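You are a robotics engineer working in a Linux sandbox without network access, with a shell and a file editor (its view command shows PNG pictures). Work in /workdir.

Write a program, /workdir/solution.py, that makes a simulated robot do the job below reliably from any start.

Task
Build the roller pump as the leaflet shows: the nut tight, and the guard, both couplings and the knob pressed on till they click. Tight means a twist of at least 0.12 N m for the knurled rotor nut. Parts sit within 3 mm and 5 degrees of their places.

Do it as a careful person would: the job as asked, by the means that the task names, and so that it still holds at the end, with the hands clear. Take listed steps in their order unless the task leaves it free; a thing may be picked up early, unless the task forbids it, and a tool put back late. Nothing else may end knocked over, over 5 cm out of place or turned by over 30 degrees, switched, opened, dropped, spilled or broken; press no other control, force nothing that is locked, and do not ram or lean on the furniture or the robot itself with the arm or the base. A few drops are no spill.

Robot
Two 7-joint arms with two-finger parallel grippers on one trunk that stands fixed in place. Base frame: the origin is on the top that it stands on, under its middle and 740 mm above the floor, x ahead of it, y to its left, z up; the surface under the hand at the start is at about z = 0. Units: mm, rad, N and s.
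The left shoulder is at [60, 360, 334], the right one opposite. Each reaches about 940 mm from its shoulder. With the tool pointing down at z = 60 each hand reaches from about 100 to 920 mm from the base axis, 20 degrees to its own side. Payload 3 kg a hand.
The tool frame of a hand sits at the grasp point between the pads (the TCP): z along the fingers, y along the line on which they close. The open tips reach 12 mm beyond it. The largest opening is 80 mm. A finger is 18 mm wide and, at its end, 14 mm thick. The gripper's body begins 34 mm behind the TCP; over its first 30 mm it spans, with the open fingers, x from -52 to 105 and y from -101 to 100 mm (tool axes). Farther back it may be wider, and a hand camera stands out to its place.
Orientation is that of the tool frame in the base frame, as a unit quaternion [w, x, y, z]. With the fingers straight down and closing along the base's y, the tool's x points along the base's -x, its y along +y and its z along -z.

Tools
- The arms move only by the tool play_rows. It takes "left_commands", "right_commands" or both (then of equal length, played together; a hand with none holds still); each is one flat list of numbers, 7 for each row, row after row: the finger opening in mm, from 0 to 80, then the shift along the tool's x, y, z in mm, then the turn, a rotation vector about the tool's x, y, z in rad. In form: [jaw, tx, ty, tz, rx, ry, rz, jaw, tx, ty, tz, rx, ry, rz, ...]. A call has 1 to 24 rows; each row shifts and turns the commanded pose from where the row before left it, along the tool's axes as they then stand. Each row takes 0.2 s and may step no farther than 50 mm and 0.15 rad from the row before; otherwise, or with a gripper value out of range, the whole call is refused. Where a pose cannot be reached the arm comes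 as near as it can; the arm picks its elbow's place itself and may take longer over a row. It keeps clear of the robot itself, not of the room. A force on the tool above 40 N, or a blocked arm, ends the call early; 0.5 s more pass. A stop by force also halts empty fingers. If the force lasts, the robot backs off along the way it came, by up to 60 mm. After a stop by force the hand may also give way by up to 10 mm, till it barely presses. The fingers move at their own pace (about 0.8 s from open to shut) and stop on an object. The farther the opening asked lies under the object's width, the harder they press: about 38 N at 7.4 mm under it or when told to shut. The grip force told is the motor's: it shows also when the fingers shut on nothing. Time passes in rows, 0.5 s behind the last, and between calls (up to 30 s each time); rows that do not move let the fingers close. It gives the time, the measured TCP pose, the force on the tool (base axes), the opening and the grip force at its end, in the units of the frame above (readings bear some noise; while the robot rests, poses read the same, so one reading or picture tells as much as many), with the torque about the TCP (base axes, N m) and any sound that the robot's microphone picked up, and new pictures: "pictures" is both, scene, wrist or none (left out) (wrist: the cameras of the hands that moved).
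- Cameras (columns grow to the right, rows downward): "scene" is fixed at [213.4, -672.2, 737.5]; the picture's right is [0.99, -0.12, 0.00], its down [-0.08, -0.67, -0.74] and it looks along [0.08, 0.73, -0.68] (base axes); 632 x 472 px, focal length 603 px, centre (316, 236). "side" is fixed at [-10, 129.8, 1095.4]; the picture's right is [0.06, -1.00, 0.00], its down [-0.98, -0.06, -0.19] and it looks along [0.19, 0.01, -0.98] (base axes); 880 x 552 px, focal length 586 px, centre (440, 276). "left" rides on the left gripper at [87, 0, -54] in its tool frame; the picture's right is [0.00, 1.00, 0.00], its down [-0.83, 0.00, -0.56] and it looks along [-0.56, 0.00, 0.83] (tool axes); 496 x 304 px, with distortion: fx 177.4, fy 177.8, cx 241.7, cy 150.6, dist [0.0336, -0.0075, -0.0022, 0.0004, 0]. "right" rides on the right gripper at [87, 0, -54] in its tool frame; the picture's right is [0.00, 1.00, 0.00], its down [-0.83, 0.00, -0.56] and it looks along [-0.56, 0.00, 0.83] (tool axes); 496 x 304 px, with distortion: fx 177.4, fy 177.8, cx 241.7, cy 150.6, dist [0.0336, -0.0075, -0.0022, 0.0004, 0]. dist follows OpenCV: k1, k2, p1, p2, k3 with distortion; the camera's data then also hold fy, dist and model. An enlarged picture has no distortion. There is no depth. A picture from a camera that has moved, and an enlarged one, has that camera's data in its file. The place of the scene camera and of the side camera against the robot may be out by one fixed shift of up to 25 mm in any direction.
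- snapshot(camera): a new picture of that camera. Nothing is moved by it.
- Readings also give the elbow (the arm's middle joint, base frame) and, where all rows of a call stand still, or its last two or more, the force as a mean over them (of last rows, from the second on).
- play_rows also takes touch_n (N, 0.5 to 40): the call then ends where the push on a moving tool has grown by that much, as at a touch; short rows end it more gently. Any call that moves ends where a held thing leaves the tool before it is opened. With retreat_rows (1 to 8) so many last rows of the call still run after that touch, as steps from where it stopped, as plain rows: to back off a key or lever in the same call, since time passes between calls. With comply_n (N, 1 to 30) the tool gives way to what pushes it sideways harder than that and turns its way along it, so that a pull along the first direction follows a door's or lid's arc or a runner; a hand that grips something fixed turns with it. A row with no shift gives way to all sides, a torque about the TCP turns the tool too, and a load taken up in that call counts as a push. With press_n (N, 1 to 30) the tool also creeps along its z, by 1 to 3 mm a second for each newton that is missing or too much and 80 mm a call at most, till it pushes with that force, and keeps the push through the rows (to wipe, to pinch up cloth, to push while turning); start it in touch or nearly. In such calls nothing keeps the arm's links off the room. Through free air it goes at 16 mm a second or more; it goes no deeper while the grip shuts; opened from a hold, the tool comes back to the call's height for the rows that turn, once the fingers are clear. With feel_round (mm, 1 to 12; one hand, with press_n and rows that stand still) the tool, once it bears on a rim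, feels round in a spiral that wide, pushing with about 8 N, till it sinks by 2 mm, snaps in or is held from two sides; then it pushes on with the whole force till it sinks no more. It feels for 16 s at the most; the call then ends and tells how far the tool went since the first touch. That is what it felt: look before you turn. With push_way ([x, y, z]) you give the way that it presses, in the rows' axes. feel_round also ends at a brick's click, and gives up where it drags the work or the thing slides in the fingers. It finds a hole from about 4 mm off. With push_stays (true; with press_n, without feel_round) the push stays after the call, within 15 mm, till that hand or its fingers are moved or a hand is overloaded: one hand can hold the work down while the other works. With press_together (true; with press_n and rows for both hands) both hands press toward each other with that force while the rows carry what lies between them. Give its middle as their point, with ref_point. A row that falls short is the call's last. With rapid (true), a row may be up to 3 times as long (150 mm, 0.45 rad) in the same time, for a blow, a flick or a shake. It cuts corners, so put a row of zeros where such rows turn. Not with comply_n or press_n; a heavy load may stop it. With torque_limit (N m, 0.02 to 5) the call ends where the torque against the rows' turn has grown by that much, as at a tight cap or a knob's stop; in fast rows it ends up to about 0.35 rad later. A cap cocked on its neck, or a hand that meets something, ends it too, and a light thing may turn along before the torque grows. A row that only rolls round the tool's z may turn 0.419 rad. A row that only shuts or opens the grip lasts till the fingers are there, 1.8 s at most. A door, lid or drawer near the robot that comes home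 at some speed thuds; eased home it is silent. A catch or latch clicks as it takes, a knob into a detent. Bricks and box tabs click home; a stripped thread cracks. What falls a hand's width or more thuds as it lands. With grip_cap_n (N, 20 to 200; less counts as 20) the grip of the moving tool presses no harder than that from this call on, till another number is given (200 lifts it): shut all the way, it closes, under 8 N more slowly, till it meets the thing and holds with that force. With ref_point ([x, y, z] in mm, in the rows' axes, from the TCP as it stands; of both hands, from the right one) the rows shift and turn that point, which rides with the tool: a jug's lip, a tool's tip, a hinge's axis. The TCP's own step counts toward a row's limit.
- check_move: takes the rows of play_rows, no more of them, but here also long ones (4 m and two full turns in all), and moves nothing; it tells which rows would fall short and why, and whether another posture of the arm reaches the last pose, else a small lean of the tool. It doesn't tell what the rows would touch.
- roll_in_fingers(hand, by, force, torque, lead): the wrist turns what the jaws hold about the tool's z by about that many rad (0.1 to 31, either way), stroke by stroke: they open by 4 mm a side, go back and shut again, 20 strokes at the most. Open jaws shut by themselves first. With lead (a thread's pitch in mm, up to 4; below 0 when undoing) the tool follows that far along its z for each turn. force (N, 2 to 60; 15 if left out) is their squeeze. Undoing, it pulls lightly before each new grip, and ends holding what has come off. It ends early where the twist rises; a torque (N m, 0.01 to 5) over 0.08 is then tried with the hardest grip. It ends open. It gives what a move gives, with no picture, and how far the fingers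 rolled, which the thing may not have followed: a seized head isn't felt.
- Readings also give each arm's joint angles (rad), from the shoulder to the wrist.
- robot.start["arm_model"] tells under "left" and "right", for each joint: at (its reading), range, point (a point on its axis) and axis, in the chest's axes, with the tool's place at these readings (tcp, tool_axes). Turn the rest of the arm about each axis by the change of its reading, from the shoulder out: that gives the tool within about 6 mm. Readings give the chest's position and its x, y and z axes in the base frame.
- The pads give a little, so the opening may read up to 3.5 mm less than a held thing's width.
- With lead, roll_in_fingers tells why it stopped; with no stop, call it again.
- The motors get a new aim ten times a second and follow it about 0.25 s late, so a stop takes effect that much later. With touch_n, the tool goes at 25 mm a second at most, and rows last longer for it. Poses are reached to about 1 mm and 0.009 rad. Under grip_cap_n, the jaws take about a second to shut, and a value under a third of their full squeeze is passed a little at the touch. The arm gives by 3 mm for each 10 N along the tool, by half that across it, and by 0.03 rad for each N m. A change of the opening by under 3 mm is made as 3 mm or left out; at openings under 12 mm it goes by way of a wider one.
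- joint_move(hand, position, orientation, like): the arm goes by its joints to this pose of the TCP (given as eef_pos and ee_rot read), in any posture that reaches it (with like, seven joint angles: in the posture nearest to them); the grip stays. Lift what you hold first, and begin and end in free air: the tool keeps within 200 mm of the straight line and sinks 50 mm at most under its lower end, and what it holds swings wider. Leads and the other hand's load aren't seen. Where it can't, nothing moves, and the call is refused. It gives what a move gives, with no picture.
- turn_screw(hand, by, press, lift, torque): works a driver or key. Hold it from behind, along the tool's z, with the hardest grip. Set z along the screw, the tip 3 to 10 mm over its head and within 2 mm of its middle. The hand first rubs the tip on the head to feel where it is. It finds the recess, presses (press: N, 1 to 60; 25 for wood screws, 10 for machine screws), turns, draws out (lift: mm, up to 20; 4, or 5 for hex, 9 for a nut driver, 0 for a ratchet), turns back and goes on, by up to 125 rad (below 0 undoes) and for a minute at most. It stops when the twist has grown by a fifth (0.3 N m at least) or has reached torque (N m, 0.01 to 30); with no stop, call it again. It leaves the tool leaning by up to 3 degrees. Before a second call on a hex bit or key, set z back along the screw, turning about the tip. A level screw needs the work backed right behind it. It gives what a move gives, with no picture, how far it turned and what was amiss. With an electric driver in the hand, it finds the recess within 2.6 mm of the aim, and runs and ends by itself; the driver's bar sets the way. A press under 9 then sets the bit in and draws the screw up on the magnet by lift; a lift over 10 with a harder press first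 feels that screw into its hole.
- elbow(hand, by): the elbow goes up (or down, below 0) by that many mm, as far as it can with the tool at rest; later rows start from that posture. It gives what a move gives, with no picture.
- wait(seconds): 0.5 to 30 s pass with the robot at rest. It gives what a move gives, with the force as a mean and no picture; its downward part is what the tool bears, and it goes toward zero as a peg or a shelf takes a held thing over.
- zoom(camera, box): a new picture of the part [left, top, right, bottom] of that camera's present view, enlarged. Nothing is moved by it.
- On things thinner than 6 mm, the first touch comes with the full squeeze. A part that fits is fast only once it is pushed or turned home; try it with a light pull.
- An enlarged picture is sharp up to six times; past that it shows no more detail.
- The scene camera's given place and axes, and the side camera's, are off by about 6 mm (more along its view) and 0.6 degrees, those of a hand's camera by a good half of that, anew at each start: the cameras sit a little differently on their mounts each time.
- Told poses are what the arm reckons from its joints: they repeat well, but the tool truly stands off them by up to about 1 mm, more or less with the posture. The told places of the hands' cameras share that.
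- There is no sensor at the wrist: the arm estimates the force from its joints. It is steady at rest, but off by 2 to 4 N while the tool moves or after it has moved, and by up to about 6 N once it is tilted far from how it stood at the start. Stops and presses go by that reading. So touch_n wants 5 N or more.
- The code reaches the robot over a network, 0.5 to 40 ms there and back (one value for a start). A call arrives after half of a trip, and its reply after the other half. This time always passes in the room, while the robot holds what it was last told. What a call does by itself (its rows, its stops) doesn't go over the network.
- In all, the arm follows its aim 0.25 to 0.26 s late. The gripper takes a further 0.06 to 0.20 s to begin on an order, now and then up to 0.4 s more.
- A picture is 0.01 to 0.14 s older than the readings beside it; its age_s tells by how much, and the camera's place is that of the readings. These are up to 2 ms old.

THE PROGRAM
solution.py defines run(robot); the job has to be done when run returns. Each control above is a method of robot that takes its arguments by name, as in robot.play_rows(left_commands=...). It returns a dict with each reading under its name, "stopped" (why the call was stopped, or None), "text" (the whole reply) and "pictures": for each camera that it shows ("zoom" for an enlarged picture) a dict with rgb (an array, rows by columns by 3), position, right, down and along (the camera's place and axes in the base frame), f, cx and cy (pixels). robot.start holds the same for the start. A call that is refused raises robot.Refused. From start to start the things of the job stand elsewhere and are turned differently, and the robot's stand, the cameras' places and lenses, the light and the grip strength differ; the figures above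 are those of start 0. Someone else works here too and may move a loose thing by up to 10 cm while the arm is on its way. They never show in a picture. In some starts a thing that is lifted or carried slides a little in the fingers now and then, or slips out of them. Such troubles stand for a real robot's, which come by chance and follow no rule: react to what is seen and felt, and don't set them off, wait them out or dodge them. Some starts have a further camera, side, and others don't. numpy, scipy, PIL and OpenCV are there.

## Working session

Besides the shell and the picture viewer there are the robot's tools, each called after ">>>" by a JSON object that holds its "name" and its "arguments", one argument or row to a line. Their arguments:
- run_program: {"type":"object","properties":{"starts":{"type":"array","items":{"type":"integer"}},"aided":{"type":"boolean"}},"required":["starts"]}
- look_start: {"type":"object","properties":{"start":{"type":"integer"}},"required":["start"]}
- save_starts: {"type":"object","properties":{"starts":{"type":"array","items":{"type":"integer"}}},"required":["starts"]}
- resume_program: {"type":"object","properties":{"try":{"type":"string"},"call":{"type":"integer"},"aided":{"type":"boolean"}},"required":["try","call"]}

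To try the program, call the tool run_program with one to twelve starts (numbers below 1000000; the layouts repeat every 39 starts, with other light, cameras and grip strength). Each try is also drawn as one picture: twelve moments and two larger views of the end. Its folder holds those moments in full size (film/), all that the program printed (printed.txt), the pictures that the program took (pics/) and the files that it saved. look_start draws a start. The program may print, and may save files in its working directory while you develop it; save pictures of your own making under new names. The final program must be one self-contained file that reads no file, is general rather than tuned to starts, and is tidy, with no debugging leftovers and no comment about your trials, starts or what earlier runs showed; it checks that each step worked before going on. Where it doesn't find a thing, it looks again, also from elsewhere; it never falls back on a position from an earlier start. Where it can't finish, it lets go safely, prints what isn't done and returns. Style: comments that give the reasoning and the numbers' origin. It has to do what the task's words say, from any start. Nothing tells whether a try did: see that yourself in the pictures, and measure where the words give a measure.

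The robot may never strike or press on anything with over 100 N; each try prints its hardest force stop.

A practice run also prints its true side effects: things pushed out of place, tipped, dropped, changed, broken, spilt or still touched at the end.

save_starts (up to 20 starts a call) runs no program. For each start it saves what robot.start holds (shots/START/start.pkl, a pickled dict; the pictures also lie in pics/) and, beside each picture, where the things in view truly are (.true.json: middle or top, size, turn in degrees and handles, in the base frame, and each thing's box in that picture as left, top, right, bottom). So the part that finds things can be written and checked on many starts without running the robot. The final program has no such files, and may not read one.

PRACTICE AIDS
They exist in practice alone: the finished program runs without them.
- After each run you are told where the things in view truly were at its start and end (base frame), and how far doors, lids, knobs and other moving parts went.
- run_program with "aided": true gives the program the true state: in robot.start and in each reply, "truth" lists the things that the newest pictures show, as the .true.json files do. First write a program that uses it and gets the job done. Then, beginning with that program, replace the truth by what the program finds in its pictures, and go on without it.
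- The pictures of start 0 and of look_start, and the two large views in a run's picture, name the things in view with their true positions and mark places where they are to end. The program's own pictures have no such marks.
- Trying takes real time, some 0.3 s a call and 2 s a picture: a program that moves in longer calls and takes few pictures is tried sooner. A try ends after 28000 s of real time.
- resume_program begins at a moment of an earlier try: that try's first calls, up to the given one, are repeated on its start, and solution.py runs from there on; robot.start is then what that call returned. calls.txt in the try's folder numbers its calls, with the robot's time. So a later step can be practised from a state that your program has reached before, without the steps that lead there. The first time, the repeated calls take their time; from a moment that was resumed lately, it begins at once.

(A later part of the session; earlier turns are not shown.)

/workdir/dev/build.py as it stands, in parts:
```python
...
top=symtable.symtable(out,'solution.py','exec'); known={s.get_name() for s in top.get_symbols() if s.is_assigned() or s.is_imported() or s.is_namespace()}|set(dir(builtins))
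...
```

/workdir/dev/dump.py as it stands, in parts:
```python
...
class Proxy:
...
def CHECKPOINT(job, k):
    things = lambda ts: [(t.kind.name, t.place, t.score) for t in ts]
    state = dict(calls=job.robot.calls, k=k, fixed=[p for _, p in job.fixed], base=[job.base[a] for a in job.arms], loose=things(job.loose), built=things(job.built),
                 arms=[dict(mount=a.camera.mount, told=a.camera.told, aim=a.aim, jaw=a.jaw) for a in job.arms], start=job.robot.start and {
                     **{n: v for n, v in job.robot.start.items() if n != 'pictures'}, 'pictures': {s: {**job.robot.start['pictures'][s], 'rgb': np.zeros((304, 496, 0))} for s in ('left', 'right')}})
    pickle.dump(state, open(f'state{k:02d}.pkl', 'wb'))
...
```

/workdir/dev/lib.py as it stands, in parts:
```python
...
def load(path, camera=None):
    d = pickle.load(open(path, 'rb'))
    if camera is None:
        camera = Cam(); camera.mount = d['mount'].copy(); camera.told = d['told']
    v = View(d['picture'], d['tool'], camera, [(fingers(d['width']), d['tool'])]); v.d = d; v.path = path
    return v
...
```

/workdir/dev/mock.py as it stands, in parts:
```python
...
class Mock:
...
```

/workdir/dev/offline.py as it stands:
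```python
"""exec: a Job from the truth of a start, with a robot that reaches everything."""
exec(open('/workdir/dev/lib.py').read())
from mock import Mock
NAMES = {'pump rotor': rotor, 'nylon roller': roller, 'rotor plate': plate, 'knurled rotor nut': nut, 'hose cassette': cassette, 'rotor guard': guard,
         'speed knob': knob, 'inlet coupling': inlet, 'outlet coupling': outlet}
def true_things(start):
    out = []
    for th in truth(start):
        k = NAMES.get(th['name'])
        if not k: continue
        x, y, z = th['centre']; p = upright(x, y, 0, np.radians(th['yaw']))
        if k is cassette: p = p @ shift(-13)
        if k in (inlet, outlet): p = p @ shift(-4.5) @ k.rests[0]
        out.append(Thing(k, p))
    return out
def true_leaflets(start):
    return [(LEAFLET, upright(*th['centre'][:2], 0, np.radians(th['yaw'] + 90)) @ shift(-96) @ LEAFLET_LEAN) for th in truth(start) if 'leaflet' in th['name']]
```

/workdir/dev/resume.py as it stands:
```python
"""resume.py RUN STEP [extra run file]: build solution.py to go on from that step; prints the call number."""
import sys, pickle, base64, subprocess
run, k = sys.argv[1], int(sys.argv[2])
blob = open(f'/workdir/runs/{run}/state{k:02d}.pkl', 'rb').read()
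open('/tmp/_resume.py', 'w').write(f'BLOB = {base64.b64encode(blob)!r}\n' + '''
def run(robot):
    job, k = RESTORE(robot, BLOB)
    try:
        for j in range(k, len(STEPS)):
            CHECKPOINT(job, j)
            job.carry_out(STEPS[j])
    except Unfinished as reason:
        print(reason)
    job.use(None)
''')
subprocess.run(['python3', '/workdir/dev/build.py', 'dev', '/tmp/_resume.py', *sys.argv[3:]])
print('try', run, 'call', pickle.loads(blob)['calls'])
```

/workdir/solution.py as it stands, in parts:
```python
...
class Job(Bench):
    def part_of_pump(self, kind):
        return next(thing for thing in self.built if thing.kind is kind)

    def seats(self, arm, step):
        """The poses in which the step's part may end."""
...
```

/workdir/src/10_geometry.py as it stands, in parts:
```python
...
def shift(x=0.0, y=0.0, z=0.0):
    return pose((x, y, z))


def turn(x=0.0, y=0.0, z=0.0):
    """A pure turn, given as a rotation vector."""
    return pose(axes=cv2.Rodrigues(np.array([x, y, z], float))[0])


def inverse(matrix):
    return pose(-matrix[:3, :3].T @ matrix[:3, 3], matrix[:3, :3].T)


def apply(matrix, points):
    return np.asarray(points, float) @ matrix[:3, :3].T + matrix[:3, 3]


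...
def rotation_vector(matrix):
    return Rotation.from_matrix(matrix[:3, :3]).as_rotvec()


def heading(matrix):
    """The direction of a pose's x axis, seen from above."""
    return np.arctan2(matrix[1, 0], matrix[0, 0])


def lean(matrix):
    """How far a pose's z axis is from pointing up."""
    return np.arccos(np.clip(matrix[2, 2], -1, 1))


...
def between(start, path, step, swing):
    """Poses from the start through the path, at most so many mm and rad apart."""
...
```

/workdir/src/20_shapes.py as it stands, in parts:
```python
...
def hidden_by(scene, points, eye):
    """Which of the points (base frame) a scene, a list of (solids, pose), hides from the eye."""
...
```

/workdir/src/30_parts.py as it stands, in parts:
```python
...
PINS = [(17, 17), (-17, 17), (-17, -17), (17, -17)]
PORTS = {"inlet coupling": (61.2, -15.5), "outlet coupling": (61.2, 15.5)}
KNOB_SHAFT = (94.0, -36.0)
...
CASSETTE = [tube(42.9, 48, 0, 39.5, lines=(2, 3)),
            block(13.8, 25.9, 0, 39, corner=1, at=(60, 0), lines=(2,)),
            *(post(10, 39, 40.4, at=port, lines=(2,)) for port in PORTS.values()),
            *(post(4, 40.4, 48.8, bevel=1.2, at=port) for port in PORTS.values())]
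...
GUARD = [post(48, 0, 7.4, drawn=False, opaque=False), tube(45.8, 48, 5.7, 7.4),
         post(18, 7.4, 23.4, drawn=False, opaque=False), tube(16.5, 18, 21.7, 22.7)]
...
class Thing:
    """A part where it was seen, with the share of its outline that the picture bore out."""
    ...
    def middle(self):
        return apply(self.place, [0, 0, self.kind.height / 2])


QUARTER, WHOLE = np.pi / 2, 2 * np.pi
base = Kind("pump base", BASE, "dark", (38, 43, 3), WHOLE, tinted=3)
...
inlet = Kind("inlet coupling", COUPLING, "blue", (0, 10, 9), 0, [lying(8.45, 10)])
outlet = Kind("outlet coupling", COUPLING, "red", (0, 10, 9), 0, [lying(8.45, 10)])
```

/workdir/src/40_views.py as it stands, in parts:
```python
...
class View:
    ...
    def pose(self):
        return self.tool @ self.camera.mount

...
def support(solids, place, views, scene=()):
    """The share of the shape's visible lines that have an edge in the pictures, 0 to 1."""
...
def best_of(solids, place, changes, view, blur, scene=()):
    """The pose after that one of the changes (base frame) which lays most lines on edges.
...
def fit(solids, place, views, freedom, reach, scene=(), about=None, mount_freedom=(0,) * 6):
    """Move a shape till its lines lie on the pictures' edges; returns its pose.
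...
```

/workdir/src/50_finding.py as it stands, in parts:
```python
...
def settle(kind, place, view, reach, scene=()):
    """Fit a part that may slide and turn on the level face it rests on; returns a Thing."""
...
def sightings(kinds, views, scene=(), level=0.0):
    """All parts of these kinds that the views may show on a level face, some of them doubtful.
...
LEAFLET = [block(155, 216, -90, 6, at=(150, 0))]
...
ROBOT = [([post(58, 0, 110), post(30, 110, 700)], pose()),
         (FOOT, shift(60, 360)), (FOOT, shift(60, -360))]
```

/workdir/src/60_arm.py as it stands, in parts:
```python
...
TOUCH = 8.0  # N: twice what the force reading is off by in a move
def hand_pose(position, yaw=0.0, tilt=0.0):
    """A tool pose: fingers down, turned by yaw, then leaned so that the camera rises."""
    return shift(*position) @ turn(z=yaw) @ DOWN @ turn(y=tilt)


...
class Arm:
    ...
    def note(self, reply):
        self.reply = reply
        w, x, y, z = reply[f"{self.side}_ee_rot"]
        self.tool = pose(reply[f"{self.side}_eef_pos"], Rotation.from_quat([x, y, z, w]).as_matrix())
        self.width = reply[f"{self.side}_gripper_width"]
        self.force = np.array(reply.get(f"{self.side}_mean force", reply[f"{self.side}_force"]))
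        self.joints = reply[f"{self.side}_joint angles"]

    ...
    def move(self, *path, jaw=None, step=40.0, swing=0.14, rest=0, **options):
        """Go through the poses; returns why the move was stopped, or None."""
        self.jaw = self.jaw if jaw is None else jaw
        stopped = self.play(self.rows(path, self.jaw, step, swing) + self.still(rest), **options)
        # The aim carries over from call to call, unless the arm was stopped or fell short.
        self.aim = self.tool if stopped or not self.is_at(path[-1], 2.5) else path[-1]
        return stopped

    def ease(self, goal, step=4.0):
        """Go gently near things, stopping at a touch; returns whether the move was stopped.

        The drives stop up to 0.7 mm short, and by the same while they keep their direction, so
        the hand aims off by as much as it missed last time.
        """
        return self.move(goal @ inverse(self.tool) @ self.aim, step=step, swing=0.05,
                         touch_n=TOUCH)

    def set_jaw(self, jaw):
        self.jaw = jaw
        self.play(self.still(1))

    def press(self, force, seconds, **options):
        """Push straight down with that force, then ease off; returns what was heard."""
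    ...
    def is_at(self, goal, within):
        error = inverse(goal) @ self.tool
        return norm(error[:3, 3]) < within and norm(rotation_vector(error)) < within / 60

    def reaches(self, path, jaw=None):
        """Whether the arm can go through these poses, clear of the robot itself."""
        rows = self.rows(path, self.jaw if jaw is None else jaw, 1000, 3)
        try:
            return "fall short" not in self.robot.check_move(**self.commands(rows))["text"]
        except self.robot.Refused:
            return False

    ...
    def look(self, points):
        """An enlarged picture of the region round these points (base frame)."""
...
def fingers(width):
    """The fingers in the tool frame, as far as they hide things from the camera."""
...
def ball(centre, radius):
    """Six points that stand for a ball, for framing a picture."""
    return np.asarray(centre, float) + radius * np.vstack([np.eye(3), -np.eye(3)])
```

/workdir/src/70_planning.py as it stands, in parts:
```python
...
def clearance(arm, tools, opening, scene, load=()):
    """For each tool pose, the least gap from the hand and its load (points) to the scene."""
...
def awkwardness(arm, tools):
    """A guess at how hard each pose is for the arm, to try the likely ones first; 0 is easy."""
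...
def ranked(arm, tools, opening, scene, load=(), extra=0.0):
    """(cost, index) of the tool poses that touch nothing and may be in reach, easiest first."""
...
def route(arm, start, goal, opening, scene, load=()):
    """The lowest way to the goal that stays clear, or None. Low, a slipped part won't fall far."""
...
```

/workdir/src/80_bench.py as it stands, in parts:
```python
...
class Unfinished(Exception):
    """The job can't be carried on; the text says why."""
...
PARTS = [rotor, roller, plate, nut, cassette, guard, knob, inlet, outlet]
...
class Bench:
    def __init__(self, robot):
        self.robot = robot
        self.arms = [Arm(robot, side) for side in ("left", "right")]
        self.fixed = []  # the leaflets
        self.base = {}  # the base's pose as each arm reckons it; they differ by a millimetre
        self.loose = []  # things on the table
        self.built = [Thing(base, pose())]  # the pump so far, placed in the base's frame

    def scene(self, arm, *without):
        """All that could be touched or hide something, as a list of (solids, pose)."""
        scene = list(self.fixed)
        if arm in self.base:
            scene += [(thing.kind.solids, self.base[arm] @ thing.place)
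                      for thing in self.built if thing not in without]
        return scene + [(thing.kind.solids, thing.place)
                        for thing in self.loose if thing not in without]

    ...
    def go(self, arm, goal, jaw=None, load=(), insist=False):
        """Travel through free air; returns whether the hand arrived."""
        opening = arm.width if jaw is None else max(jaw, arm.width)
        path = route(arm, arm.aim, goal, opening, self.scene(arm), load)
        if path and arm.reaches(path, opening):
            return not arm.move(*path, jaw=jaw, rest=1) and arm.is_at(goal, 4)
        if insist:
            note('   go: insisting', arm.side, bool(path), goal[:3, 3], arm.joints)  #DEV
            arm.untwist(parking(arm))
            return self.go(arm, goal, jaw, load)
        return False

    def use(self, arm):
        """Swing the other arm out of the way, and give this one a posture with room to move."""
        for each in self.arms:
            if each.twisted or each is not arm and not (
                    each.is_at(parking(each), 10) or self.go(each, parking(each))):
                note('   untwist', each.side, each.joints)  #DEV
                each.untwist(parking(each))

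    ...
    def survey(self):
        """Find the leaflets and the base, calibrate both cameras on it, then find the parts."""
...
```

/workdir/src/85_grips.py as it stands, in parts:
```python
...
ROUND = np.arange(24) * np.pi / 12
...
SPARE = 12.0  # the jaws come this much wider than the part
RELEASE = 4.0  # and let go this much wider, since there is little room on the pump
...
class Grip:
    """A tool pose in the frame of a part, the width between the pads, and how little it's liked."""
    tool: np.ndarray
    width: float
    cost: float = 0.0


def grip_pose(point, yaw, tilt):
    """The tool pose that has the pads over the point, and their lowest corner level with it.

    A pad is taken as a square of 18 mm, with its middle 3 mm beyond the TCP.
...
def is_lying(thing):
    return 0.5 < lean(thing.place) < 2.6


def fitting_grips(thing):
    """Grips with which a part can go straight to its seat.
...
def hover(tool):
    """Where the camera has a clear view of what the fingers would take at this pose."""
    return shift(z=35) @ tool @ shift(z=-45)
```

```bash
cd /workdir && cat > src/90_job.py <<'E'


# ---------------------------------------------------------------------------------------------
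# Setting a part on the pump
# ---------------------------------------------------------------------------------------------

class Mishap(Exception):
    """One try at a step went wrong; it may be tried again."""


@dataclass
class Step:
    kind: Kind
    host: Kind  # the part that it goes on
    seat: tuple  # where it ends, in the host's frame
    gates: tuple  # heights over the seat at which it has to be in line with a pin or a rim
    clicks: bool = False


STEPS = [Step(rotor, base, (0, 0, 1.5), (46.7, 23.5)),
         *(Step(roller, rotor, (*pin, 8), (24.7,)) for pin in PINS),
         Step(plate, rotor, (0, 0, 26.6), (20.1, 6.1)),
         Step(nut, plate, (0, 0, 8), (12.1,)),
         Step(cassette, base, (0, 0, 0), (50, 6)),
         Step(guard, cassette, (0, 0, 33.8), (5.7,), True),
         Step(knob, base, (*KNOB_SHAFT, 2.2), (11.3,), True),
         Step(outlet, cassette, (*PORTS[outlet.name], 40.4), (8.4,), True),
         Step(inlet, cassette, (*PORTS[inlet.name], 40.4), (8.4,), True)]


def refit(solids, place, view, freedom, jumps, scene, about):
    """Fit a shape that is most likely where it was, but may have made one of the jumps."""
    near = fit(solids, place, [view], freedom, 1.5, scene, about)
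    far = best_of(solids, place, jumps, view, 0.5, scene)
    far = fit(solids, far, [view], freedom, 1.5, scene, about)
    scores = [support(solids, each, [view], scene) for each in (near, far)]
    return (far, scores[1]) if scores[1] > scores[0] + 0.1 else (near, scores[0])


class Fitting:
    """A part in the fingers, and the seat that it is meant for."""

    def __init__(self, bench, plan, step, hold):
        self.bench, self.arm, self.grip, self.step, self.hold = bench, plan.arm, plan.grip, step, hold
        self.kind, self.host = step.kind, bench.part_of_pump(step.host)
        self.host_place = bench.base[self.arm] @ self.host.place
        self.seat = inverse(self.host_place) @ plan.goal

    @property
    def goal(self):
        return self.host_place @ self.seat

    @property
    def height(self):
        """How far the part is over its seat, if it hasn't moved in the fingers."""
        return (inverse(self.goal) @ self.arm.tool @ self.hold)[2, 3]

    def tool_at(self, height):
        return shift(z=height) @ self.goal @ inverse(self.hold)

    def lower(self, height, step):
        """Ease the part to that height; returns whether it got there without a touch."""
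        stopped = self.arm.ease(self.tool_at(height), step)
        if not self.grip.holds(self.arm):
            raise Mishap(f"the {self.kind.name} slipped out of the fingers")
        return not stopped

    def measure(self):
        """See in one picture how the part sits in the fingers and how its host stands."""
        arm, kind, host = self.arm, self.kind, self.host.kind
        TAG[0] = 'gate ' + kind.name; STATE['place'] = self.host_place; STATE['hold'] = self.hold  #DEV
        view = arm.look(np.vstack([apply(arm.tool @ self.hold, 1.15 * kind.hull),
                                   ball(self.goal[:3, 3], 30)]))
        others = self.bench.scene(arm, self.host)
        # One picture tells distance poorly, so the part is taken to slide only by its weight:
        # downwards, and round the line between the pads.
        pads = view.tool @ shift(z=3)
        jumps = [shift(z=-drop) @ pads @ turn(y=swing) @ inverse(pads)
                 for drop in np.arange(-2, 12, 0.5) for swing in np.arange(-0.3, 0.31, 0.02)]
        held, score = refit(kind.solids, view.tool @ self.hold, view, (0.4, 0.3, 0.4, 0.005, 0.01, 0.005),
                            jumps, [*others, (host.solids, self.host_place)], pads)
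        others.append((kind.solids, held))
        # The rotor has some play on its shaft, and the plate turns with it.
        play = 0.1 if host in (rotor, plate) else 0.005
        jumps = [self.host_place @ turn(z=yaw) @ inverse(self.host_place)
                 for yaw in np.linspace(-2 * play, 2 * play, 21)]
        seen, host_score = refit(host.solids, self.host_place, view, (0.7, 0.7, 0.3, 0, 0, play / 2), jumps, others, None)
        note('  measure', round(self.height, 1), 'held', (inverse(view.tool) @ held)[:3, 3] - self.hold[:3, 3], np.degrees(rotation_vector(inverse(view.tool) @ held @ inverse(self.hold))), score, 'host', seen[:3, 3] - self.host_place[:3, 3], np.degrees(heading(inverse(self.host_place) @ seen)), host_score)  #DEV
        self.hold, self.host_place = inverse(view.tool) @ held, seen

    def pass_gate(self, gate):
        """Bring the part's hole over the pin, or its rim over the other, and a little way down."""
        for _ in range(3):
            self.lower(gate + 6, 4)
            self.measure()
            self.lower(gate + 2.5, 2)
            self.lower(max(gate - 5, 0), 1.5)
            note('  passed', gate, (inverse(self.goal) @ self.arm.tool @ self.hold)[:3, 3], self.arm.force)  #DEV
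            if self.height < gate - 1.2:
                return
            self.arm.press(8, 1, feel_round=2)
            if self.height < gate - 1.2:
                return
        raise Mishap(f"the {self.kind.name} did not go on")

    def run(self):
        arm, step = self.arm, self.step
        if not self.bench.go(arm, self.tool_at(step.gates[0] + 18), load=apply(self.hold, self.kind.hull), insist=True):
            raise Mishap(f"the {self.kind.name} could not be brought over the pump")
        self.measure()
        for gate in step.gates:
            self.pass_gate(gate)
        self.lower(0, 2)
        note('  in', (inverse(self.goal) @ arm.tool @ self.hold)[:3, 3], arm.force)  #DEV
        for force in (8, 15, 22, 30) if step.clicks else (8,):
            text = arm.press(force, 3)
            note('  pressed', force, (inverse(self.goal) @ arm.tool @ self.hold)[:3, 3], arm.force)  #DEV
            if 'click' in text:
                break
        if self.kind is nut:
            for _ in range(4):
                arm.note(arm.robot.roll_in_fingers(hand=arm.side, by=25, force=15, torque=0.18, lead=1))
                arm.aim, arm.jaw = arm.tool, round(arm.width)
                note('  rolled', (inverse(self.goal) @ arm.tool @ self.hold)[:3, 3], arm.width, arm.reply[arm.side + '_moment'])  #DEV
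                if arm.reply["stopped"]:
                    break
        else:
            arm.set_jaw(self.grip.width + RELEASE)
        arm.move(shift(z=35) @ arm.aim, step=15)
        arm.move(arm.aim @ shift(z=-30), jaw=min(self.grip.width + 30, 80), rest=3)
        kind = self.kind
        TAG[0] = 'check ' + kind.name; STATE['place'] = self.goal  #DEV
        view = arm.look(ball(apply(self.goal, (0, 0, kind.height / 2)), kind.radius + 20))
        others = self.bench.scene(arm)
        place, score = refit(kind.solids, self.goal, view, (0.3, 0.3, 2, 0, 0, 0.05 if kind.period else 0),
                             [shift(z=z) for z in np.arange(-3, step.gates[0], 0.5)], others, None)
        note('  check', (inverse(self.goal) @ place)[:3, 3], score)  #DEV
        self.host.place = inverse(self.bench.base[arm]) @ self.host_place if self.host.kind is rotor else self.host.place
        self.bench.built.append(Thing(kind, self.host.place @ self.seat))


# ---------------------------------------------------------------------------------------------
# The job
# ---------------------------------------------------------------------------------------------

@dataclass
class Plan:
    cost: float
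    arm: Arm
    thing: Thing
    grip: Grip
    goal: np.ndarray  # the part's pose at the end


def unseen(arm, tool, kind, place, scene):
    """The share of a part that the scene hides from the hand's camera."""
    return hidden_by(scene, apply(place, kind.hull[::7]), apply(tool, arm.camera.mount[:3, 3])).mean()


class Job(Bench):
    def seats(self, arm, step):
        """The poses in which the step's part may end."""
        seat = self.base[arm] @ self.part_of_pump(step.host).place @ shift(*step.seat)
        yaws = np.arange(0, WHOLE - 0.01, step.kind.period) if step.kind.period else ROUND
        return np.array([seat @ turn(z=yaw) for yaw in yaws])

    def options(self, arm, thing, grips, goals):
        """Plans for bringing the thing to one of the goals that touch nothing, easiest first."""
        plans, scene, kind = [], self.scene(arm, thing), thing.kind
        for width in {grip.width for grip in grips}:
            alike = [grip for grip in grips if grip.width == width]
            picks = ranked(arm, [thing.place @ grip.tool for grip in alike], width + SPARE,
                           self.scene(arm), extra=[grip.cost for grip in alike])
            for cost, i in picks[:16]:
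                grip = alike[i]
                cost += 5 * unseen(arm, thing.place @ grip.tool, kind, thing.place, scene)
                for more, j in ranked(arm, goals @ grip.tool, width + RELEASE, scene)[:4]:
                    more += 3 * unseen(arm, goals[j] @ grip.tool, kind, goals[j], scene)
                    plans.append(Plan(cost + more + (arm is not self.busy), arm, thing, grip, goals[j]))
        return sorted(plans, key=lambda plan: plan.cost)

    def feasible(self, plan, height):
        """Whether the arm can carry out the plan, coming down on the goal from that height."""
        arm, opening = plan.arm, plan.grip.width + SPARE
        take, put = plan.thing.place @ plan.grip.tool, plan.goal @ plan.grip.tool
        down = [hover(take), shift(z=35) @ take, take]
        if clearance(arm, between(down[0], down[1:], 12, 1), opening, self.scene(arm)).min() < 1:
            return False
        there = route(arm, arm.aim, down[0], opening, self.scene(arm))
        over = route(arm, shift(z=60) @ take, shift(z=height) @ put, opening,
                     self.scene(arm, plan.thing), apply(inverse(plan.grip.tool), plan.thing.kind.hull))
        return there and over and arm.reaches(
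            [*there, *down[1:], shift(z=60) @ take, *over, put], opening)

    def choose(self, options, height):
        """The first plan that can be carried out, from a list of plans for each arm."""
        for plans in sorted(filter(None, options), key=lambda plans: plans[0].cost):
            self.use(plans[0].arm)
            for k, plan in enumerate(plans[:30]):
                if self.feasible(plan, height):
                    note('  plan', plan.arm.side, k, len(plans), plan.cost, plan.thing.middle)  #DEV
                    return plan
        note('  no plan', [[round(float(p.cost), 1) for p in plans[:5]] for plans in options])  #DEV
        return None

    def pick(self, plan):
        """Take the thing from the table; returns its pose in the tool frame."""
        arm, thing, grip, kind = plan.arm, plan.thing, plan.grip, plan.thing.kind
        if not self.go(arm, hover(thing.place @ grip.tool), jaw=grip.width + SPARE, insist=True):
            raise Mishap(f"the {kind.name} could not be reached")
        scene = self.scene(arm, thing)
        TAG[0] = 'pick ' + kind.name; STATE['place'] = thing.place  #DEV
        views = [arm.look(ball(thing.middle, kind.radius + 16))]
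        seen = settle(kind, thing.place, views[0], 6, scene)
        note('  hover', seen.middle - thing.middle, seen.score)  #DEV
        if seen.score < 0.45:
            self.loose.remove(thing)
            whole = arm.look(ball(thing.middle, 900))
            self.loose += sightings([kind], [whole], scene + ROBOT)
            raise Mishap(f"the {kind.name} is not where it was")
        thing.place = seen.place
        take = thing.place @ grip.tool
        arm.move(shift(z=35) @ take)
        if arm.ease(shift(z=12) @ take) or arm.ease(take) and not arm.is_at(take, 2):
            raise Mishap(f"the fingers met something on their way to the {kind.name}")
        STATE['place'] = thing.place  #DEV
        views.append(arm.look(ball(thing.middle, kind.radius + 12)))
        turns = 0.03 if kind.period or is_lying(thing) else 0
        place = fit(kind.solids, thing.place, views, (1, 1, 1, 0, 0, turns), 1.5, scene,
                    about=shift(*thing.middle))
        note('  down', place[:3, 3] - thing.place[:3, 3], [round(support(kind.solids, place, [v], scene), 2) for v in views], (inverse(take) @ arm.tool)[:3, 3])  #DEV
        arm.set_jaw(0)
        hold = inverse(arm.tool) @ place
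        # The pads bring the part to their middle, and its faces in line with theirs.
        askew = hold @ grip.tool
        hold = shift(askew[0, 3], 0, askew[2, 3]) @ turn(y=rotation_vector(askew)[1]) @ inverse(grip.tool)
        note('  gripped', arm.width, hold[:3, 3])  #DEV
        STATE['hold'] = hold; TAG[0] = 'gripped ' + kind.name; arm.look(ball(thing.middle, kind.radius + 12))  #DEV
        if not grip.holds(arm):
            raise Mishap(f"the fingers did not close on the {kind.name}")
        self.loose.remove(thing)
        arm.move(shift(z=60) @ arm.aim, step=20)
        return hold

    def seek(self, kind):
        known = [thing for thing in self.loose if thing.kind is kind]
        if not known:
            raise Unfinished(f"no {kind.name} was found")
        return max(known, key=lambda thing: thing.score)

    def carry_out(self, step):
        for _ in range(3):
            try:
                note(step.kind.name)  #DEV
                thing = self.seek(step.kind)
                grips = fitting_grips(thing)
                plan = self.choose([self.options(arm, thing, grips, self.seats(arm, step))
                                    for arm in self.arms], step.gates[0] + 18)
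                if not plan:
                    raise Unfinished("no plan")
                return Fitting(self, plan, step, self.pick(plan)).run()
            except Mishap as mishap:
                note('  MISHAP', mishap)  #DEV
                if 'not where' not in str(mishap): break  #DEV
        raise Unfinished(f"the {step.kind.name} could not be fitted")


def run(robot):
    robot = Proxy(robot)  #DEV
    job = Job(robot)
    try:
        job.survey()
        note('loose', [(t.kind.name[:3], *map(int, t.middle[:2].round()), round(float(t.score), 2)) for t in job.loose])  #DEV
        for step in STEPS:
            CHECKPOINT(job, [s is step for s in STEPS].index(True))  #DEV
            job.carry_out(step)
    except Unfinished as reason:
        print(reason)
    job.use(None)
E
python3 - <<'E'
def sub(f,a,b,n=1):
    s=open(f).read(); assert s.count(a)>=1,(f,a); open(f,'w').write(s.replace(a,b,n))
sub('src/85_grips.py','''    cost: float = 0.0
''','''    cost: float = 0.0

    def holds(self, arm):
        """Whether the jaws stand at the part's width, less the millimetre that the pads give."""
        return abs(arm.width - self.width + 1) < 2.5
''')
sub('src/80_bench.py','''    def scene(self, arm, *without):''','''    def part_of_pump(self, kind):
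        return next(thing for thing in self.built if thing.kind is kind)

    def scene(self, arm, *without):''')
sub('src/80_bench.py','''        self.fixed = []  # the leaflets''','''        self.busy = None  # the arm that is at work
        self.fixed = []  # the leaflets''')
sub('src/80_bench.py','''        for each in self.arms:
            if each.twisted''','''        self.busy = arm
        for each in self.arms:
            if each.twisted''')
sub('src/80_bench.py','''            return not arm.move(*path, jaw=jaw, rest=1) and arm.is_at(goal, 4)
''','''            if arm.move(*path, jaw=jaw, rest=1):
                return False
            # Rows are steps from the aim, which is known only to a degree or so after a stop.
            return arm.is_at(goal, 2.5) or not arm.move(goal, rest=1) and arm.is_at(goal, 4)
''')
sub('src/60_arm.py','''        return self.move(goal @ inverse(self.tool) @ self.aim, step=step, swing=0.05,
                         touch_n=TOUCH)''','''        return self.move(shift(*self.aim[:3, 3] - self.tool[:3, 3]) @ goal, step=step, swing=0.05,
                         touch_n=TOUCH)''')
E
python3 dev/build.py dev
```

```text
(no output)
```

>>> {"name": "run_program", "arguments": {
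  "starts": [18,37]
}}

```text
start 18: the program ran to its end; ended at 459 s after 254 calls; force stops 0; side effects: none; picture: runs/024_start18/film.png
truly, at the start (base frame, mm): pump rotor middle [339.0, 247.0, 16.0], turned 129.0 degrees; nylon roller middle [330.0, 126.0, 9.0], turned 169.0 degrees; nylon roller middle [141.0, -31.0, 9.0], turned -136.0 degrees; nylon roller middle [439.0, 300.0, 9.0], turned -150.0 degrees; nylon roller middle [180.0, -91.0, 9.0], turned -159.0 degrees; rotor plate middle [399.0, 137.0, 4.0], turned -29.0 degrees; hose cassette middle [404.0, -25.0, 25.0], turned 98.0 degrees; knurled rotor nut middle [258.0, 129.0, 7.0], turned 86.0 degrees; rotor guard middle [405.0, -203.0, 12.0], turned -116.0 degrees; inlet coupling middle [469.0, -307.0, 9.0], turned -7.0 degrees; outlet coupling middle [512.0, -369.0, 9.0], turned 110.0 degrees; speed knob middle [354.0, -378.0, 9.0], turned -11.0 degrees; pump leaflet middle [615.0, -46.0, 133.0], turned -89.0 degrees; thumb nut middle [360.0, 455.0, 9.0], turned 90.0 degrees; thumb nut middle [360.0, 520.0, 9.0], turned 90.0 degrees; reading knob middle [435.0, 540.0, 9.0], turned 90.0 degrees
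truly, at the end (base frame, mm): pump rotor middle [275.0, -28.0, 64.0], turned -2.0 degrees; nylon roller middle [258.0, -44.0, 65.0], turned 135.0 degrees; nylon roller middle [293.0, -12.0, 65.0], turned -46.0 degrees; nylon roller middle [259.0, -10.0, 65.0], turned -167.0 degrees; nylon roller middle [291.0, -46.0, 65.0], turned -11.0 degrees; rotor plate middle [276.0, -28.0, 78.0], turned -92.0 degrees; hose cassette middle [404.0, -25.0, 25.0], turned 98.0 degrees; knurled rotor nut middle [275.0, -28.0, 90.0], turned 59.0 degrees; rotor guard middle [405.0, -203.0, 12.0], turned -116.0 degrees; inlet coupling middle [469.0, -307.0, 9.0], turned -7.0 degrees; outlet coupling middle [512.0, -369.0, 9.0], turned 110.0 degrees; speed knob middle [354.0, -378.0, 9.0], turned -11.0 degrees; pond sample flask middle [190.0, -805.0, 9.0], turned -86.0 degrees; meter chassis middle [275.0, 750.0, 32.0], turned -90.0 degrees; filtered sample flask middle [290.0, -805.0, 9.0], turned -95.0 degrees; meter cover middle [405.0, 750.0, 23.0], turned -90.0 degrees
no plan

start 37: the program ran to its end; ended at 86 s after 72 calls; force stops 0; side effects: none; picture: runs/024_start37/film.png
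truly, at the start (base frame, mm): pump rotor middle [345.0, 226.0, 16.0], turned -54.0 degrees; nylon roller middle [457.0, 356.0, 9.0], turned -153.0 degrees; nylon roller middle [412.0, 54.0, 9.0], turned -72.0 degrees; nylon roller middle [458.0, 288.0, 9.0], turned -22.0 degrees; nylon roller middle [219.0, 104.0, 9.0], turned -53.0 degrees; rotor plate middle [305.0, 313.0, 4.0], turned 113.0 degrees; hose cassette middle [421.0, -52.0, 25.0], turned -93.0 degrees; knurled rotor nut middle [336.0, 89.0, 7.0], turned 106.0 degrees; rotor guard middle [396.0, -255.0, 12.0], turned -8.0 degrees; inlet coupling middle [352.0, -404.0, 9.0], turned -34.0 degrees; outlet coupling middle [210.0, -173.0, 9.0], turned -134.0 degrees; speed knob middle [440.0, -154.0, 9.0], turned -120.0 degrees; pump leaflet middle [598.0, 28.0, 133.0], turned -93.0 degrees; thumb nut middle [360.0, 455.0, 9.0], turned 90.0 degrees; reading knob middle [435.0, 540.0, 9.0], turned 90.0 degrees; thumb nut middle [360.0, 520.0, 9.0], turned 90.0 degrees
truly, at the end (base frame, mm): pump rotor middle [316.0, 88.0, 16.0], turned -136.0 degrees; nylon roller middle [457.0, 356.0, 9.0], turned -153.0 degrees; nylon roller middle [412.0, 54.0, 9.0], turned -72.0 degrees; nylon roller middle [458.0, 288.0, 9.0], turned -22.0 degrees; nylon roller middle [219.0, 104.0, 9.0], turned -53.0 degrees; rotor plate middle [305.0, 313.0, 4.0], turned 113.0 degrees; hose cassette middle [421.0, -52.0, 25.0], turned -93.0 degrees; knurled rotor nut middle [345.0, 46.0, 7.0], turned 72.0 degrees; rotor guard middle [396.0, -255.0, 12.0], turned -8.0 degrees; speed knob middle [440.0, -154.0, 9.0], turned -120.0 degrees; pond sample flask middle [190.0, -805.0, 9.0], turned -86.0 degrees; meter chassis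 middle [275.0, 750.0, 32.0], turned -90.0 degrees; filtered sample flask middle [290.0, -805.0, 9.0], turned -95.0 degrees; meter cover middle [405.0, 750.0, 23.0], turned -90.0 degrees; optics block middle [286.0, 920.0, 10.0], turned -90.0 degrees
the rotor could not be fitted
```

```bash
cd /workdir && sed -n 4,30p runs/024_start37/log.txt | cut -c1-330; echo; grep -v 'press 8' runs/024_start18/log.txt | tail -n 22 | cut -c1-250
```

```text
[41s v22] loose [('kno', 440, -153, 1.0), ('pla', 306, 314, 1.0), ('nut', 335, 90, 0.99), ('gua', 395, -255, 0.96), ('rol', 411, 56, 0.9), ('cas', 421, -37, 0.9), ('rol', 218, 106, 0.84), ('rol', 458, 356, 0.75), ('rol', 459, 289, 0.75), ('rot', 346, 227, 0.68), ('out', 208, -172, 0.59), ('rol', 282, 476, 0.58), ('kno', 361, 455
[41s v22] rotor
[44s v22]   plan right 0 16 4.39 [345.73 226.86  16.35]
[48s v23]   hover [-2.15 -0.11  0.  ] 0.80
[51s v24]   down [0.27 0.22 0.78] [0.8, 0.76] [ 0.54 -0.04 -1.1 ]
[51s v24]   gripped 13.30 [-0.08  0.   22.02]
[55s v25]     #69 play_rows [314.0, 91.0, 133.6] stopped in row 11 (right hand): the held thing left the tool; the commanded pose is now the measured one
[55s v25]   MISHAP the rotor could not be brought over the pump

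[213s v59]   pressed 8 [ 0.38 -1.06 -0.3 ] [ 0.7 -0.5  1.7]
[217s v60]   check [ 0.06 -0.58 -1.03] 0.95
[217s v60] nut
[224s v60]   plan right 0 64 4.01 [258.82 128.11   7.  ]
[228s v61]   hover [-0.95  1.02  0.  ] 0.71
[231s v62]   down [ 0.02  0.03 -0.08] [0.68, 0.52] [0.04 0.01 0.1 ]
[231s v62]   gripped 22.60 [-0.11  0.   14.88]
[236s v64]   measure 30.70 held [-0.04 -0.08 -0.01] [0.   0.05 0.  ] 0.57 host [ 0.94 -0.71 -0.12] -0.46 0.96
[238s v65]   measure 18.70 held [-0.01 -0.05  0.03] [0.   0.04 0.  ] 0.53 host [-0.14  0.02  0.07] -0.07 0.88
[241s v65]   passed 12.10 [-0.4  -0.08  7.45] [-2.   2.8  1.1]
[242s v65]     #243 play_rows [274.9, -28.3, 103.7] stopped in row 2 (right hand): the force on the tool changed by as much as was asked
[242s v65]   in [-0.81 -0.32  6.55] [0.5 2.6 1.5]
[246s v65]   pressed 8 [-0.78 -0.29  6.45] [-1.  -0.9  3.6]
[303s v65]     #246 roll_in_fingers [275.0, -28.1, 100.3] fingers rolled: 19.024 | strokes: 7
[303s v65]   rolled [-1.04 -0.47  3.15] 36.00 [0.0, -0.22, 0.32]
[354s v65]     #247 roll_in_fingers [274.9, -27.9, 98.6] fingers rolled: 15.708 | strokes: 6
[354s v65]   rolled [-1.26 -0.2   1.45] 36.00 [-0.14, 0.08, 0.35]
[373s v65]     #248 roll_in_fingers [274.9, -28.2, 98.8] fingers rolled: 2.356 | strokes: 3 | stopped: the twist at the wrist rose to the torque asked for
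[373s v65]   rolled [-0.98 -0.46  1.65] 36.00 [-0.02, 0.06, 0.46]
[375s v66]   check [-0.07 -0.1  -1.4 ] 0.70
[375s v66] cassette
[375s v66]   no plan [[], []]
```

View /workdir/runs/024_start37/film.png

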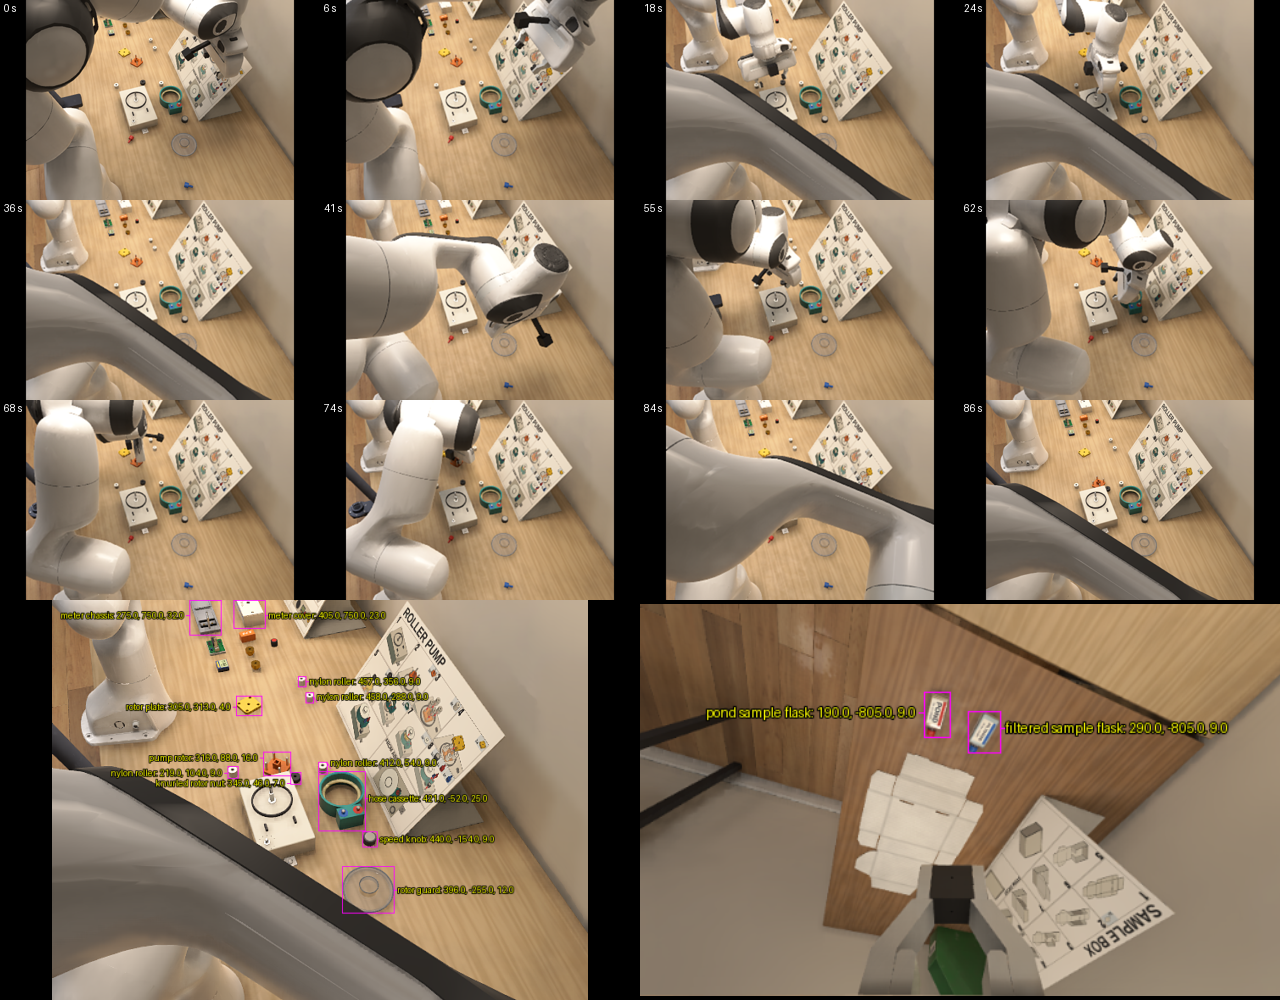

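```bash
cd /workdir && cat >> dev/offline.py <<'E'
def restore(run, k):
    state = pickle.load(open(f'/workdir/runs/{run}/state{k:02d}.pkl', 'rb')); job = Job(Mock(int(run.split('start')[1]) % 39)); kinds = {k.name: k for k in [base, *PARTS]}
    job.fixed = [(LEAFLET, p) for p in state['fixed']]
    job.loose, job.built = ([Thing(kinds[n], p, s) for n, p, s in state[key]] for key in ('loose', 'built'))
    for arm, b, a in zip(job.arms, state['base'], state['arms']):
        job.base[arm] = b; arm.camera.mount, arm.camera.told, arm.aim, arm.jaw = a['mount'], a['told'], a['aim'], a['jaw']
    return job
E
python3 - <<'E'
exec(open('/workdir/dev/offline.py').read())
job=restore('024_start18',7); step=STEPS[7]; thing=job.seek(cassette)
print(thing.place, [p[:3,3] for _,p in job.fixed])
for arm in job.arms:
    for g in fitting_grips(thing):
        for T in (thing.place@g.tool, job.seats(arm,step)[0]@g.tool):
            print(arm.side, awkwardness(arm,[T]), [clearance(arm,[T],g.width+SPARE,[s]).round()[0] for s in job.scene(arm)])
E
```

```text
[[ -0.15  -0.99   0.   404.83]
 [  0.99  -0.15   0.   -39.1 ]
 [  0.     0.     1.     0.  ]
 [  0.     0.     0.     1.  ]] [array([514., -48.,   0.]), array([518., 700.,   0.])]
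left [3.9] [np.float64(46.0), np.float64(71.0), np.float64(9.0), np.float64(4.0), np.float64(22.0), np.float64(3.0), np.float64(30.0), np.float64(44.0), np.float64(-0.0), np.float64(15.0), np.float64(71.0), np.float64(6.0), np.float64(71.0), np.float64(71.0), np.float64(71.0), np.float64(71.0), np.float64(71.0)]
left [0.] [np.float64(118.0), np.float64(118.0), np.float64(18.0), np.float64(36.0), np.float64(29.0), np.float64(50.0), np.float64(49.0), np.float64(29.0), np.float64(32.0), np.float64(30.0), np.float64(118.0), np.float64(58.0), np.float64(111.0), np.float64(118.0), np.float64(118.0), np.float64(118.0), np.float64(118.0)]
left [0.] [np.float64(46.0), np.float64(71.0), np.float64(9.0), np.float64(4.0), np.float64(22.0), np.float64(3.0), np.float64(30.0), np.float64(44.0), np.float64(-0.0), np.float64(15.0), np.float64(71.0), np.float64(6.0), np.float64(71.0), np.float64(71.0), np.float64(71.0), np.float64(71.0), np.float64(71.0)]
left [2.72] [np.float64(118.0), np.float64(118.0), np.float64(18.0), np.float64(36.0), np.float64(29.0), np.float64(60.0), np.float64(62.0), np.float64(29.0), np.float64(32.0), np.float64(35.0), np.float64(118.0), np.float64(58.0), np.float64(111.0), np.float64(118.0), np.float64(118.0), np.float64(118.0), np.float64(118.0)]
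right [0.] [np.float64(46.0), np.float64(71.0), np.float64(8.0), np.float64(4.0), np.float64(22.0), np.float64(3.0), np.float64(29.0), np.float64(43.0), np.float64(-1.0), np.float64(14.0), np.float64(71.0), np.float64(6.0), np.float64(71.0), np.float64(71.0), np.float64(71.0), np.float64(71.0), np.float64(71.0)]
right [4.81] [np.float64(117.0), np.float64(117.0), np.float64(18.0), np.float64(36.0), np.float64(29.0), np.float64(50.0), np.float64(49.0), np.float64(29.0), np.float64(32.0), np.float64(30.0), np.float64(117.0), np.float64(57.0), np.float64(111.0), np.float64(117.0), np.float64(117.0), np.float64(117.0), np.float64(117.0)]
right [4.31] [np.float64(46.0), np.float64(71.0), np.float64(8.0), np.float64(4.0), np.float64(22.0), np.float64(3.0), np.float64(29.0), np.float64(43.0), np.float64(-1.0), np.float64(14.0), np.float64(71.0), np.float64(6.0), np.float64(71.0), np.float64(71.0), np.float64(71.0), np.float64(71.0), np.float64(71.0)]
right [0.71] [np.float64(117.0), np.float64(117.0), np.float64(18.0), np.float64(36.0), np.float64(29.0), np.float64(60.0), np.float64(62.0), np.float64(29.0), np.float64(32.0), np.float64(35.0), np.float64(117.0), np.float64(57.0), np.float64(111.0), np.float64(117.0), np.float64(117.0), np.float64(117.0), np.float64(117.0)]
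```

```bash
cd /workdir && cat > src/85_grips.py <<'E'


# ---------------------------------------------------------------------------------------------
# Grips
# ---------------------------------------------------------------------------------------------

ROUND = np.arange(24) * np.pi / 12
SQUARE, EITHER_WAY = ROUND[::6], ROUND[::12]
SPARE = 12.0  # the jaws come this much wider than the part
RELEASE = 4.0  # and let go this much wider, since there is little room on the pump
TILTS = (-0.45, -0.25, 0, 0.3, 0.55, 0.7, 0.85)  # beyond these, camera or hand meets the table


@dataclass
class Pinch:
    """Two opposite faces of a part that the pads can take."""
    width: float
    span: tuple  # the heights between which the pads may lie
    yaws: np.ndarray  # the hand's turns against the part
    at: tuple = (0, 0)
    cost: float = 0.0


PINCHES = {
    rotor: [Pinch(13.8, (10, 26), SQUARE), Pinch(48, (1.4, 8), SQUARE, cost=1)],
    roller: [Pinch(20, (3, 15), ROUND)],
    plate: [Pinch(48, (1.4, 6.6), SQUARE)],
    nut: [Pinch(24, (3, 14), ROUND)],
    # By the block, either way across, or by the wall above the hose.
    cassette: [Pinch(52, (24, 39), EITHER_WAY, (60, 0)),
               Pinch(32, (29, 39), EITHER_WAY + QUARTER, (58, 0), 1),
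               *(Pinch(6, (29, 39), EITHER_WAY + QUARTER + a, 45 * np.array([np.cos(a), np.sin(a)]), 3)
                 for a in ROUND[4:21:2])],
    guard: [Pinch(36, (10, 23), ROUND)],
    knob: [Pinch(26, (3, 15), ROUND)],
    # Leaning pads reach 13 mm below their middle, so they take a coupling by its body's top.
    inlet: [Pinch(17, (3, 22), ROUND)],
    outlet: [Pinch(17, (3, 22), ROUND)]}


@dataclass(eq=False)
class Grip:
    """A tool pose in the frame of a part, the width between the pads, and how little it's liked."""
    tool: np.ndarray
    width: float
    cost: float

    def holds(self, arm):
        """Whether the jaws stand at the part's width, less the millimetre that the pads give."""
        return abs(arm.width - self.width + 1) < 2.5


def grip_pose(point, yaw, tilt):
    """The tool pose that has the pads over the point, and their lowest corner level with it.

    A pad is taken as a square of 18 mm, with its middle 3 mm beyond the TCP.
    """
    return shift(z=9 * (np.cos(tilt) + abs(np.sin(tilt)))) @ hand_pose(point, yaw, tilt) @ shift(z=-3)


def is_lying(thing):
    return 0.5 < lean(thing.place) < 2.6


def grips_for(thing, tilts):
    """All ways to take the thing as it rests, with the jaws level and the hand at these tilts."""
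    floor = apply(thing.place, thing.kind.hull)[:, 2].min() - 0.7
    grips = []
    for pinch in PINCHES[thing.kind]:
        ends = apply(thing.place, [(*pinch.at, z) for z in pinch.span])
        point = *ends.mean(0)[:2], max(ends[:, 2].min() - 9 * is_lying(thing), floor + 1.4)
        for yaw, tilt in itertools.product(pinch.yaws, tilts):
            x, y, z = (thing.place @ turn(z=yaw))[:3, 1]
            if abs(z) < 0.1:
                tool = inverse(thing.place) @ grip_pose(point, np.arctan2(-x, y), tilt)
                grips.append(Grip(tool, pinch.width, pinch.cost + abs(tilt)))
    return grips


def hover(tool):
    """Where the camera has a clear view of what the fingers would take at this pose."""
    return shift(z=35) @ tool @ shift(z=-45)
E
python3 - <<'E'
def sub(f,a,b,n=1):
    s=open(f).read(); assert s.count(a)>=1,(f,a); open(f,'w').write(s.replace(a,b,n))
sub('src/90_job.py','grips = fitting_grips(thing)','grips = grips_for(thing, TILTS if step.kind in (inlet, outlet) and is_lying(thing) else [0])')
sub('src/90_job.py','''        self.loose.remove(thing)
        arm.move(shift(z=60)''','''        self.loose.remove(thing)
        arm.move(shift(z=60)''')
E
python3 - <<'E'
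exec(open('/workdir/dev/offline.py').read())
job=restore('024_start18',7)
for step in STEPS[7:]:
    thing=job.seek(step.kind); t0=time.time()
    o=[job.options(a,thing,grips_for(thing,TILTS if is_lying(thing) else [0]),job.seats(a,step)) for a in job.arms]
    print(step.kind.name,[[(round(float(p.cost),1),p.grip.width,round(float(p.grip.cost),2),round(float(np.pi-lean(p.goal@p.grip.tool)),2)) for p in x[:4]] for x in o],round(time.time()-t0,1))
    job.loose.remove(thing); job.built.append(Thing(step.kind,job.part_of_pump(step.host).place@shift(*step.seat)))
E
python3 dev/resume.py 024_start18 7
```

```text
cassette [[(5.9, 32, 1.0, 0.0), (7.0, 32, 1.0, 0.0), (10.2, 6, 3.0, 0.0), (10.2, 6, 3.0, 0.0)], [(6.7, 32, 1.0, 0.0), (7.8, 32, 1.0, 0.0), (10.1, 6, 3.0, 0.0), (10.3, 6, 3.0, 0.0)]] 0.1
guard [[(4.7, 36, 0.0, 0.0), (4.7, 36, 0.0, 0.0), (4.7, 36, 0.0, 0.0), (4.7, 36, 0.0, 0.0)], [(4.7, 36, 0.0, 0.0), (4.7, 36, 0.0, 0.0), (4.7, 36, 0.0, 0.0), (4.7, 36, 0.0, 0.0)]] 0.4
knob [[(7.0, 26, 0.0, 0.0), (7.0, 26, 0.0, 0.0), (7.0, 26, 0.0, 0.0), (7.1, 26, 0.0, 0.0)], [(7.4, 26, 0.0, 0.0), (7.4, 26, 0.0, 0.0), (7.5, 26, 0.0, 0.0), (7.5, 26, 0.0, 0.0)]] 0.4
outlet coupling [[(8.1, 17, 0.45, 1.12), (8.7, 17, 0.45, 1.12), (8.9, 17, 0.45, 1.12), (9.2, 17, 0.45, 1.12)], [(4.3, 17, 0.25, 1.32), (4.7, 17, 0.3, 1.27), (4.8, 17, 0.45, 1.12), (4.8, 17, 0.3, 1.27)]] 0.1
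inlet coupling [[(8.2, 17, 0.0, 1.57), (10.7, 17, 0.0, 1.57)], [(7.0, 17, 0.0, 1.57), (8.9, 17, 0.25, 1.32), (10.3, 17, 0.3, 1.27), (10.4, 17, 0.0, 1.57)]] 0.1
try 024_start18 call 251
```

```bash
cd /workdir && python3 - <<'E'
def sub(f,a,b,n=1):
    s=open(f).read(); assert s.count(a)>=1,(f,a); open(f,'w').write(s.replace(a,b,n))
sub('src/90_job.py','''                for more, j in ranked(arm, goals @ grip.tool, width + RELEASE, scene)[:4]:
''','''                cost += 2 * (np.pi - lean(goals[0] @ grip.tool)) ** 2
                for more, j in ranked(arm, goals @ grip.tool, width + RELEASE, scene)[:4]:
''')
sub('src/90_job.py','''plan.cost, plan.thing.middle)''','''plan.cost, plan.thing.middle, plan.grip.width, plan.grip.cost, np.pi - lean(plan.goal @ plan.grip.tool))''')
E
python3 dev/resume.py 024_start18 7; tail -4 runs/024_start18/calls.txt | cut -c1-150; sed -n 249,253p runs/024_start18/calls.txt | cut -c1-150
```

```text
try 024_start18 call 251
251 452.0 s zoom
252 452.1 s check_move
253 457.6 s play_rows
254 458.6 s play_rows
249 450.7 s play_rows
250 452.0 s play_rows
251 452.0 s zoom
252 452.1 s check_move
253 457.6 s play_rows
```

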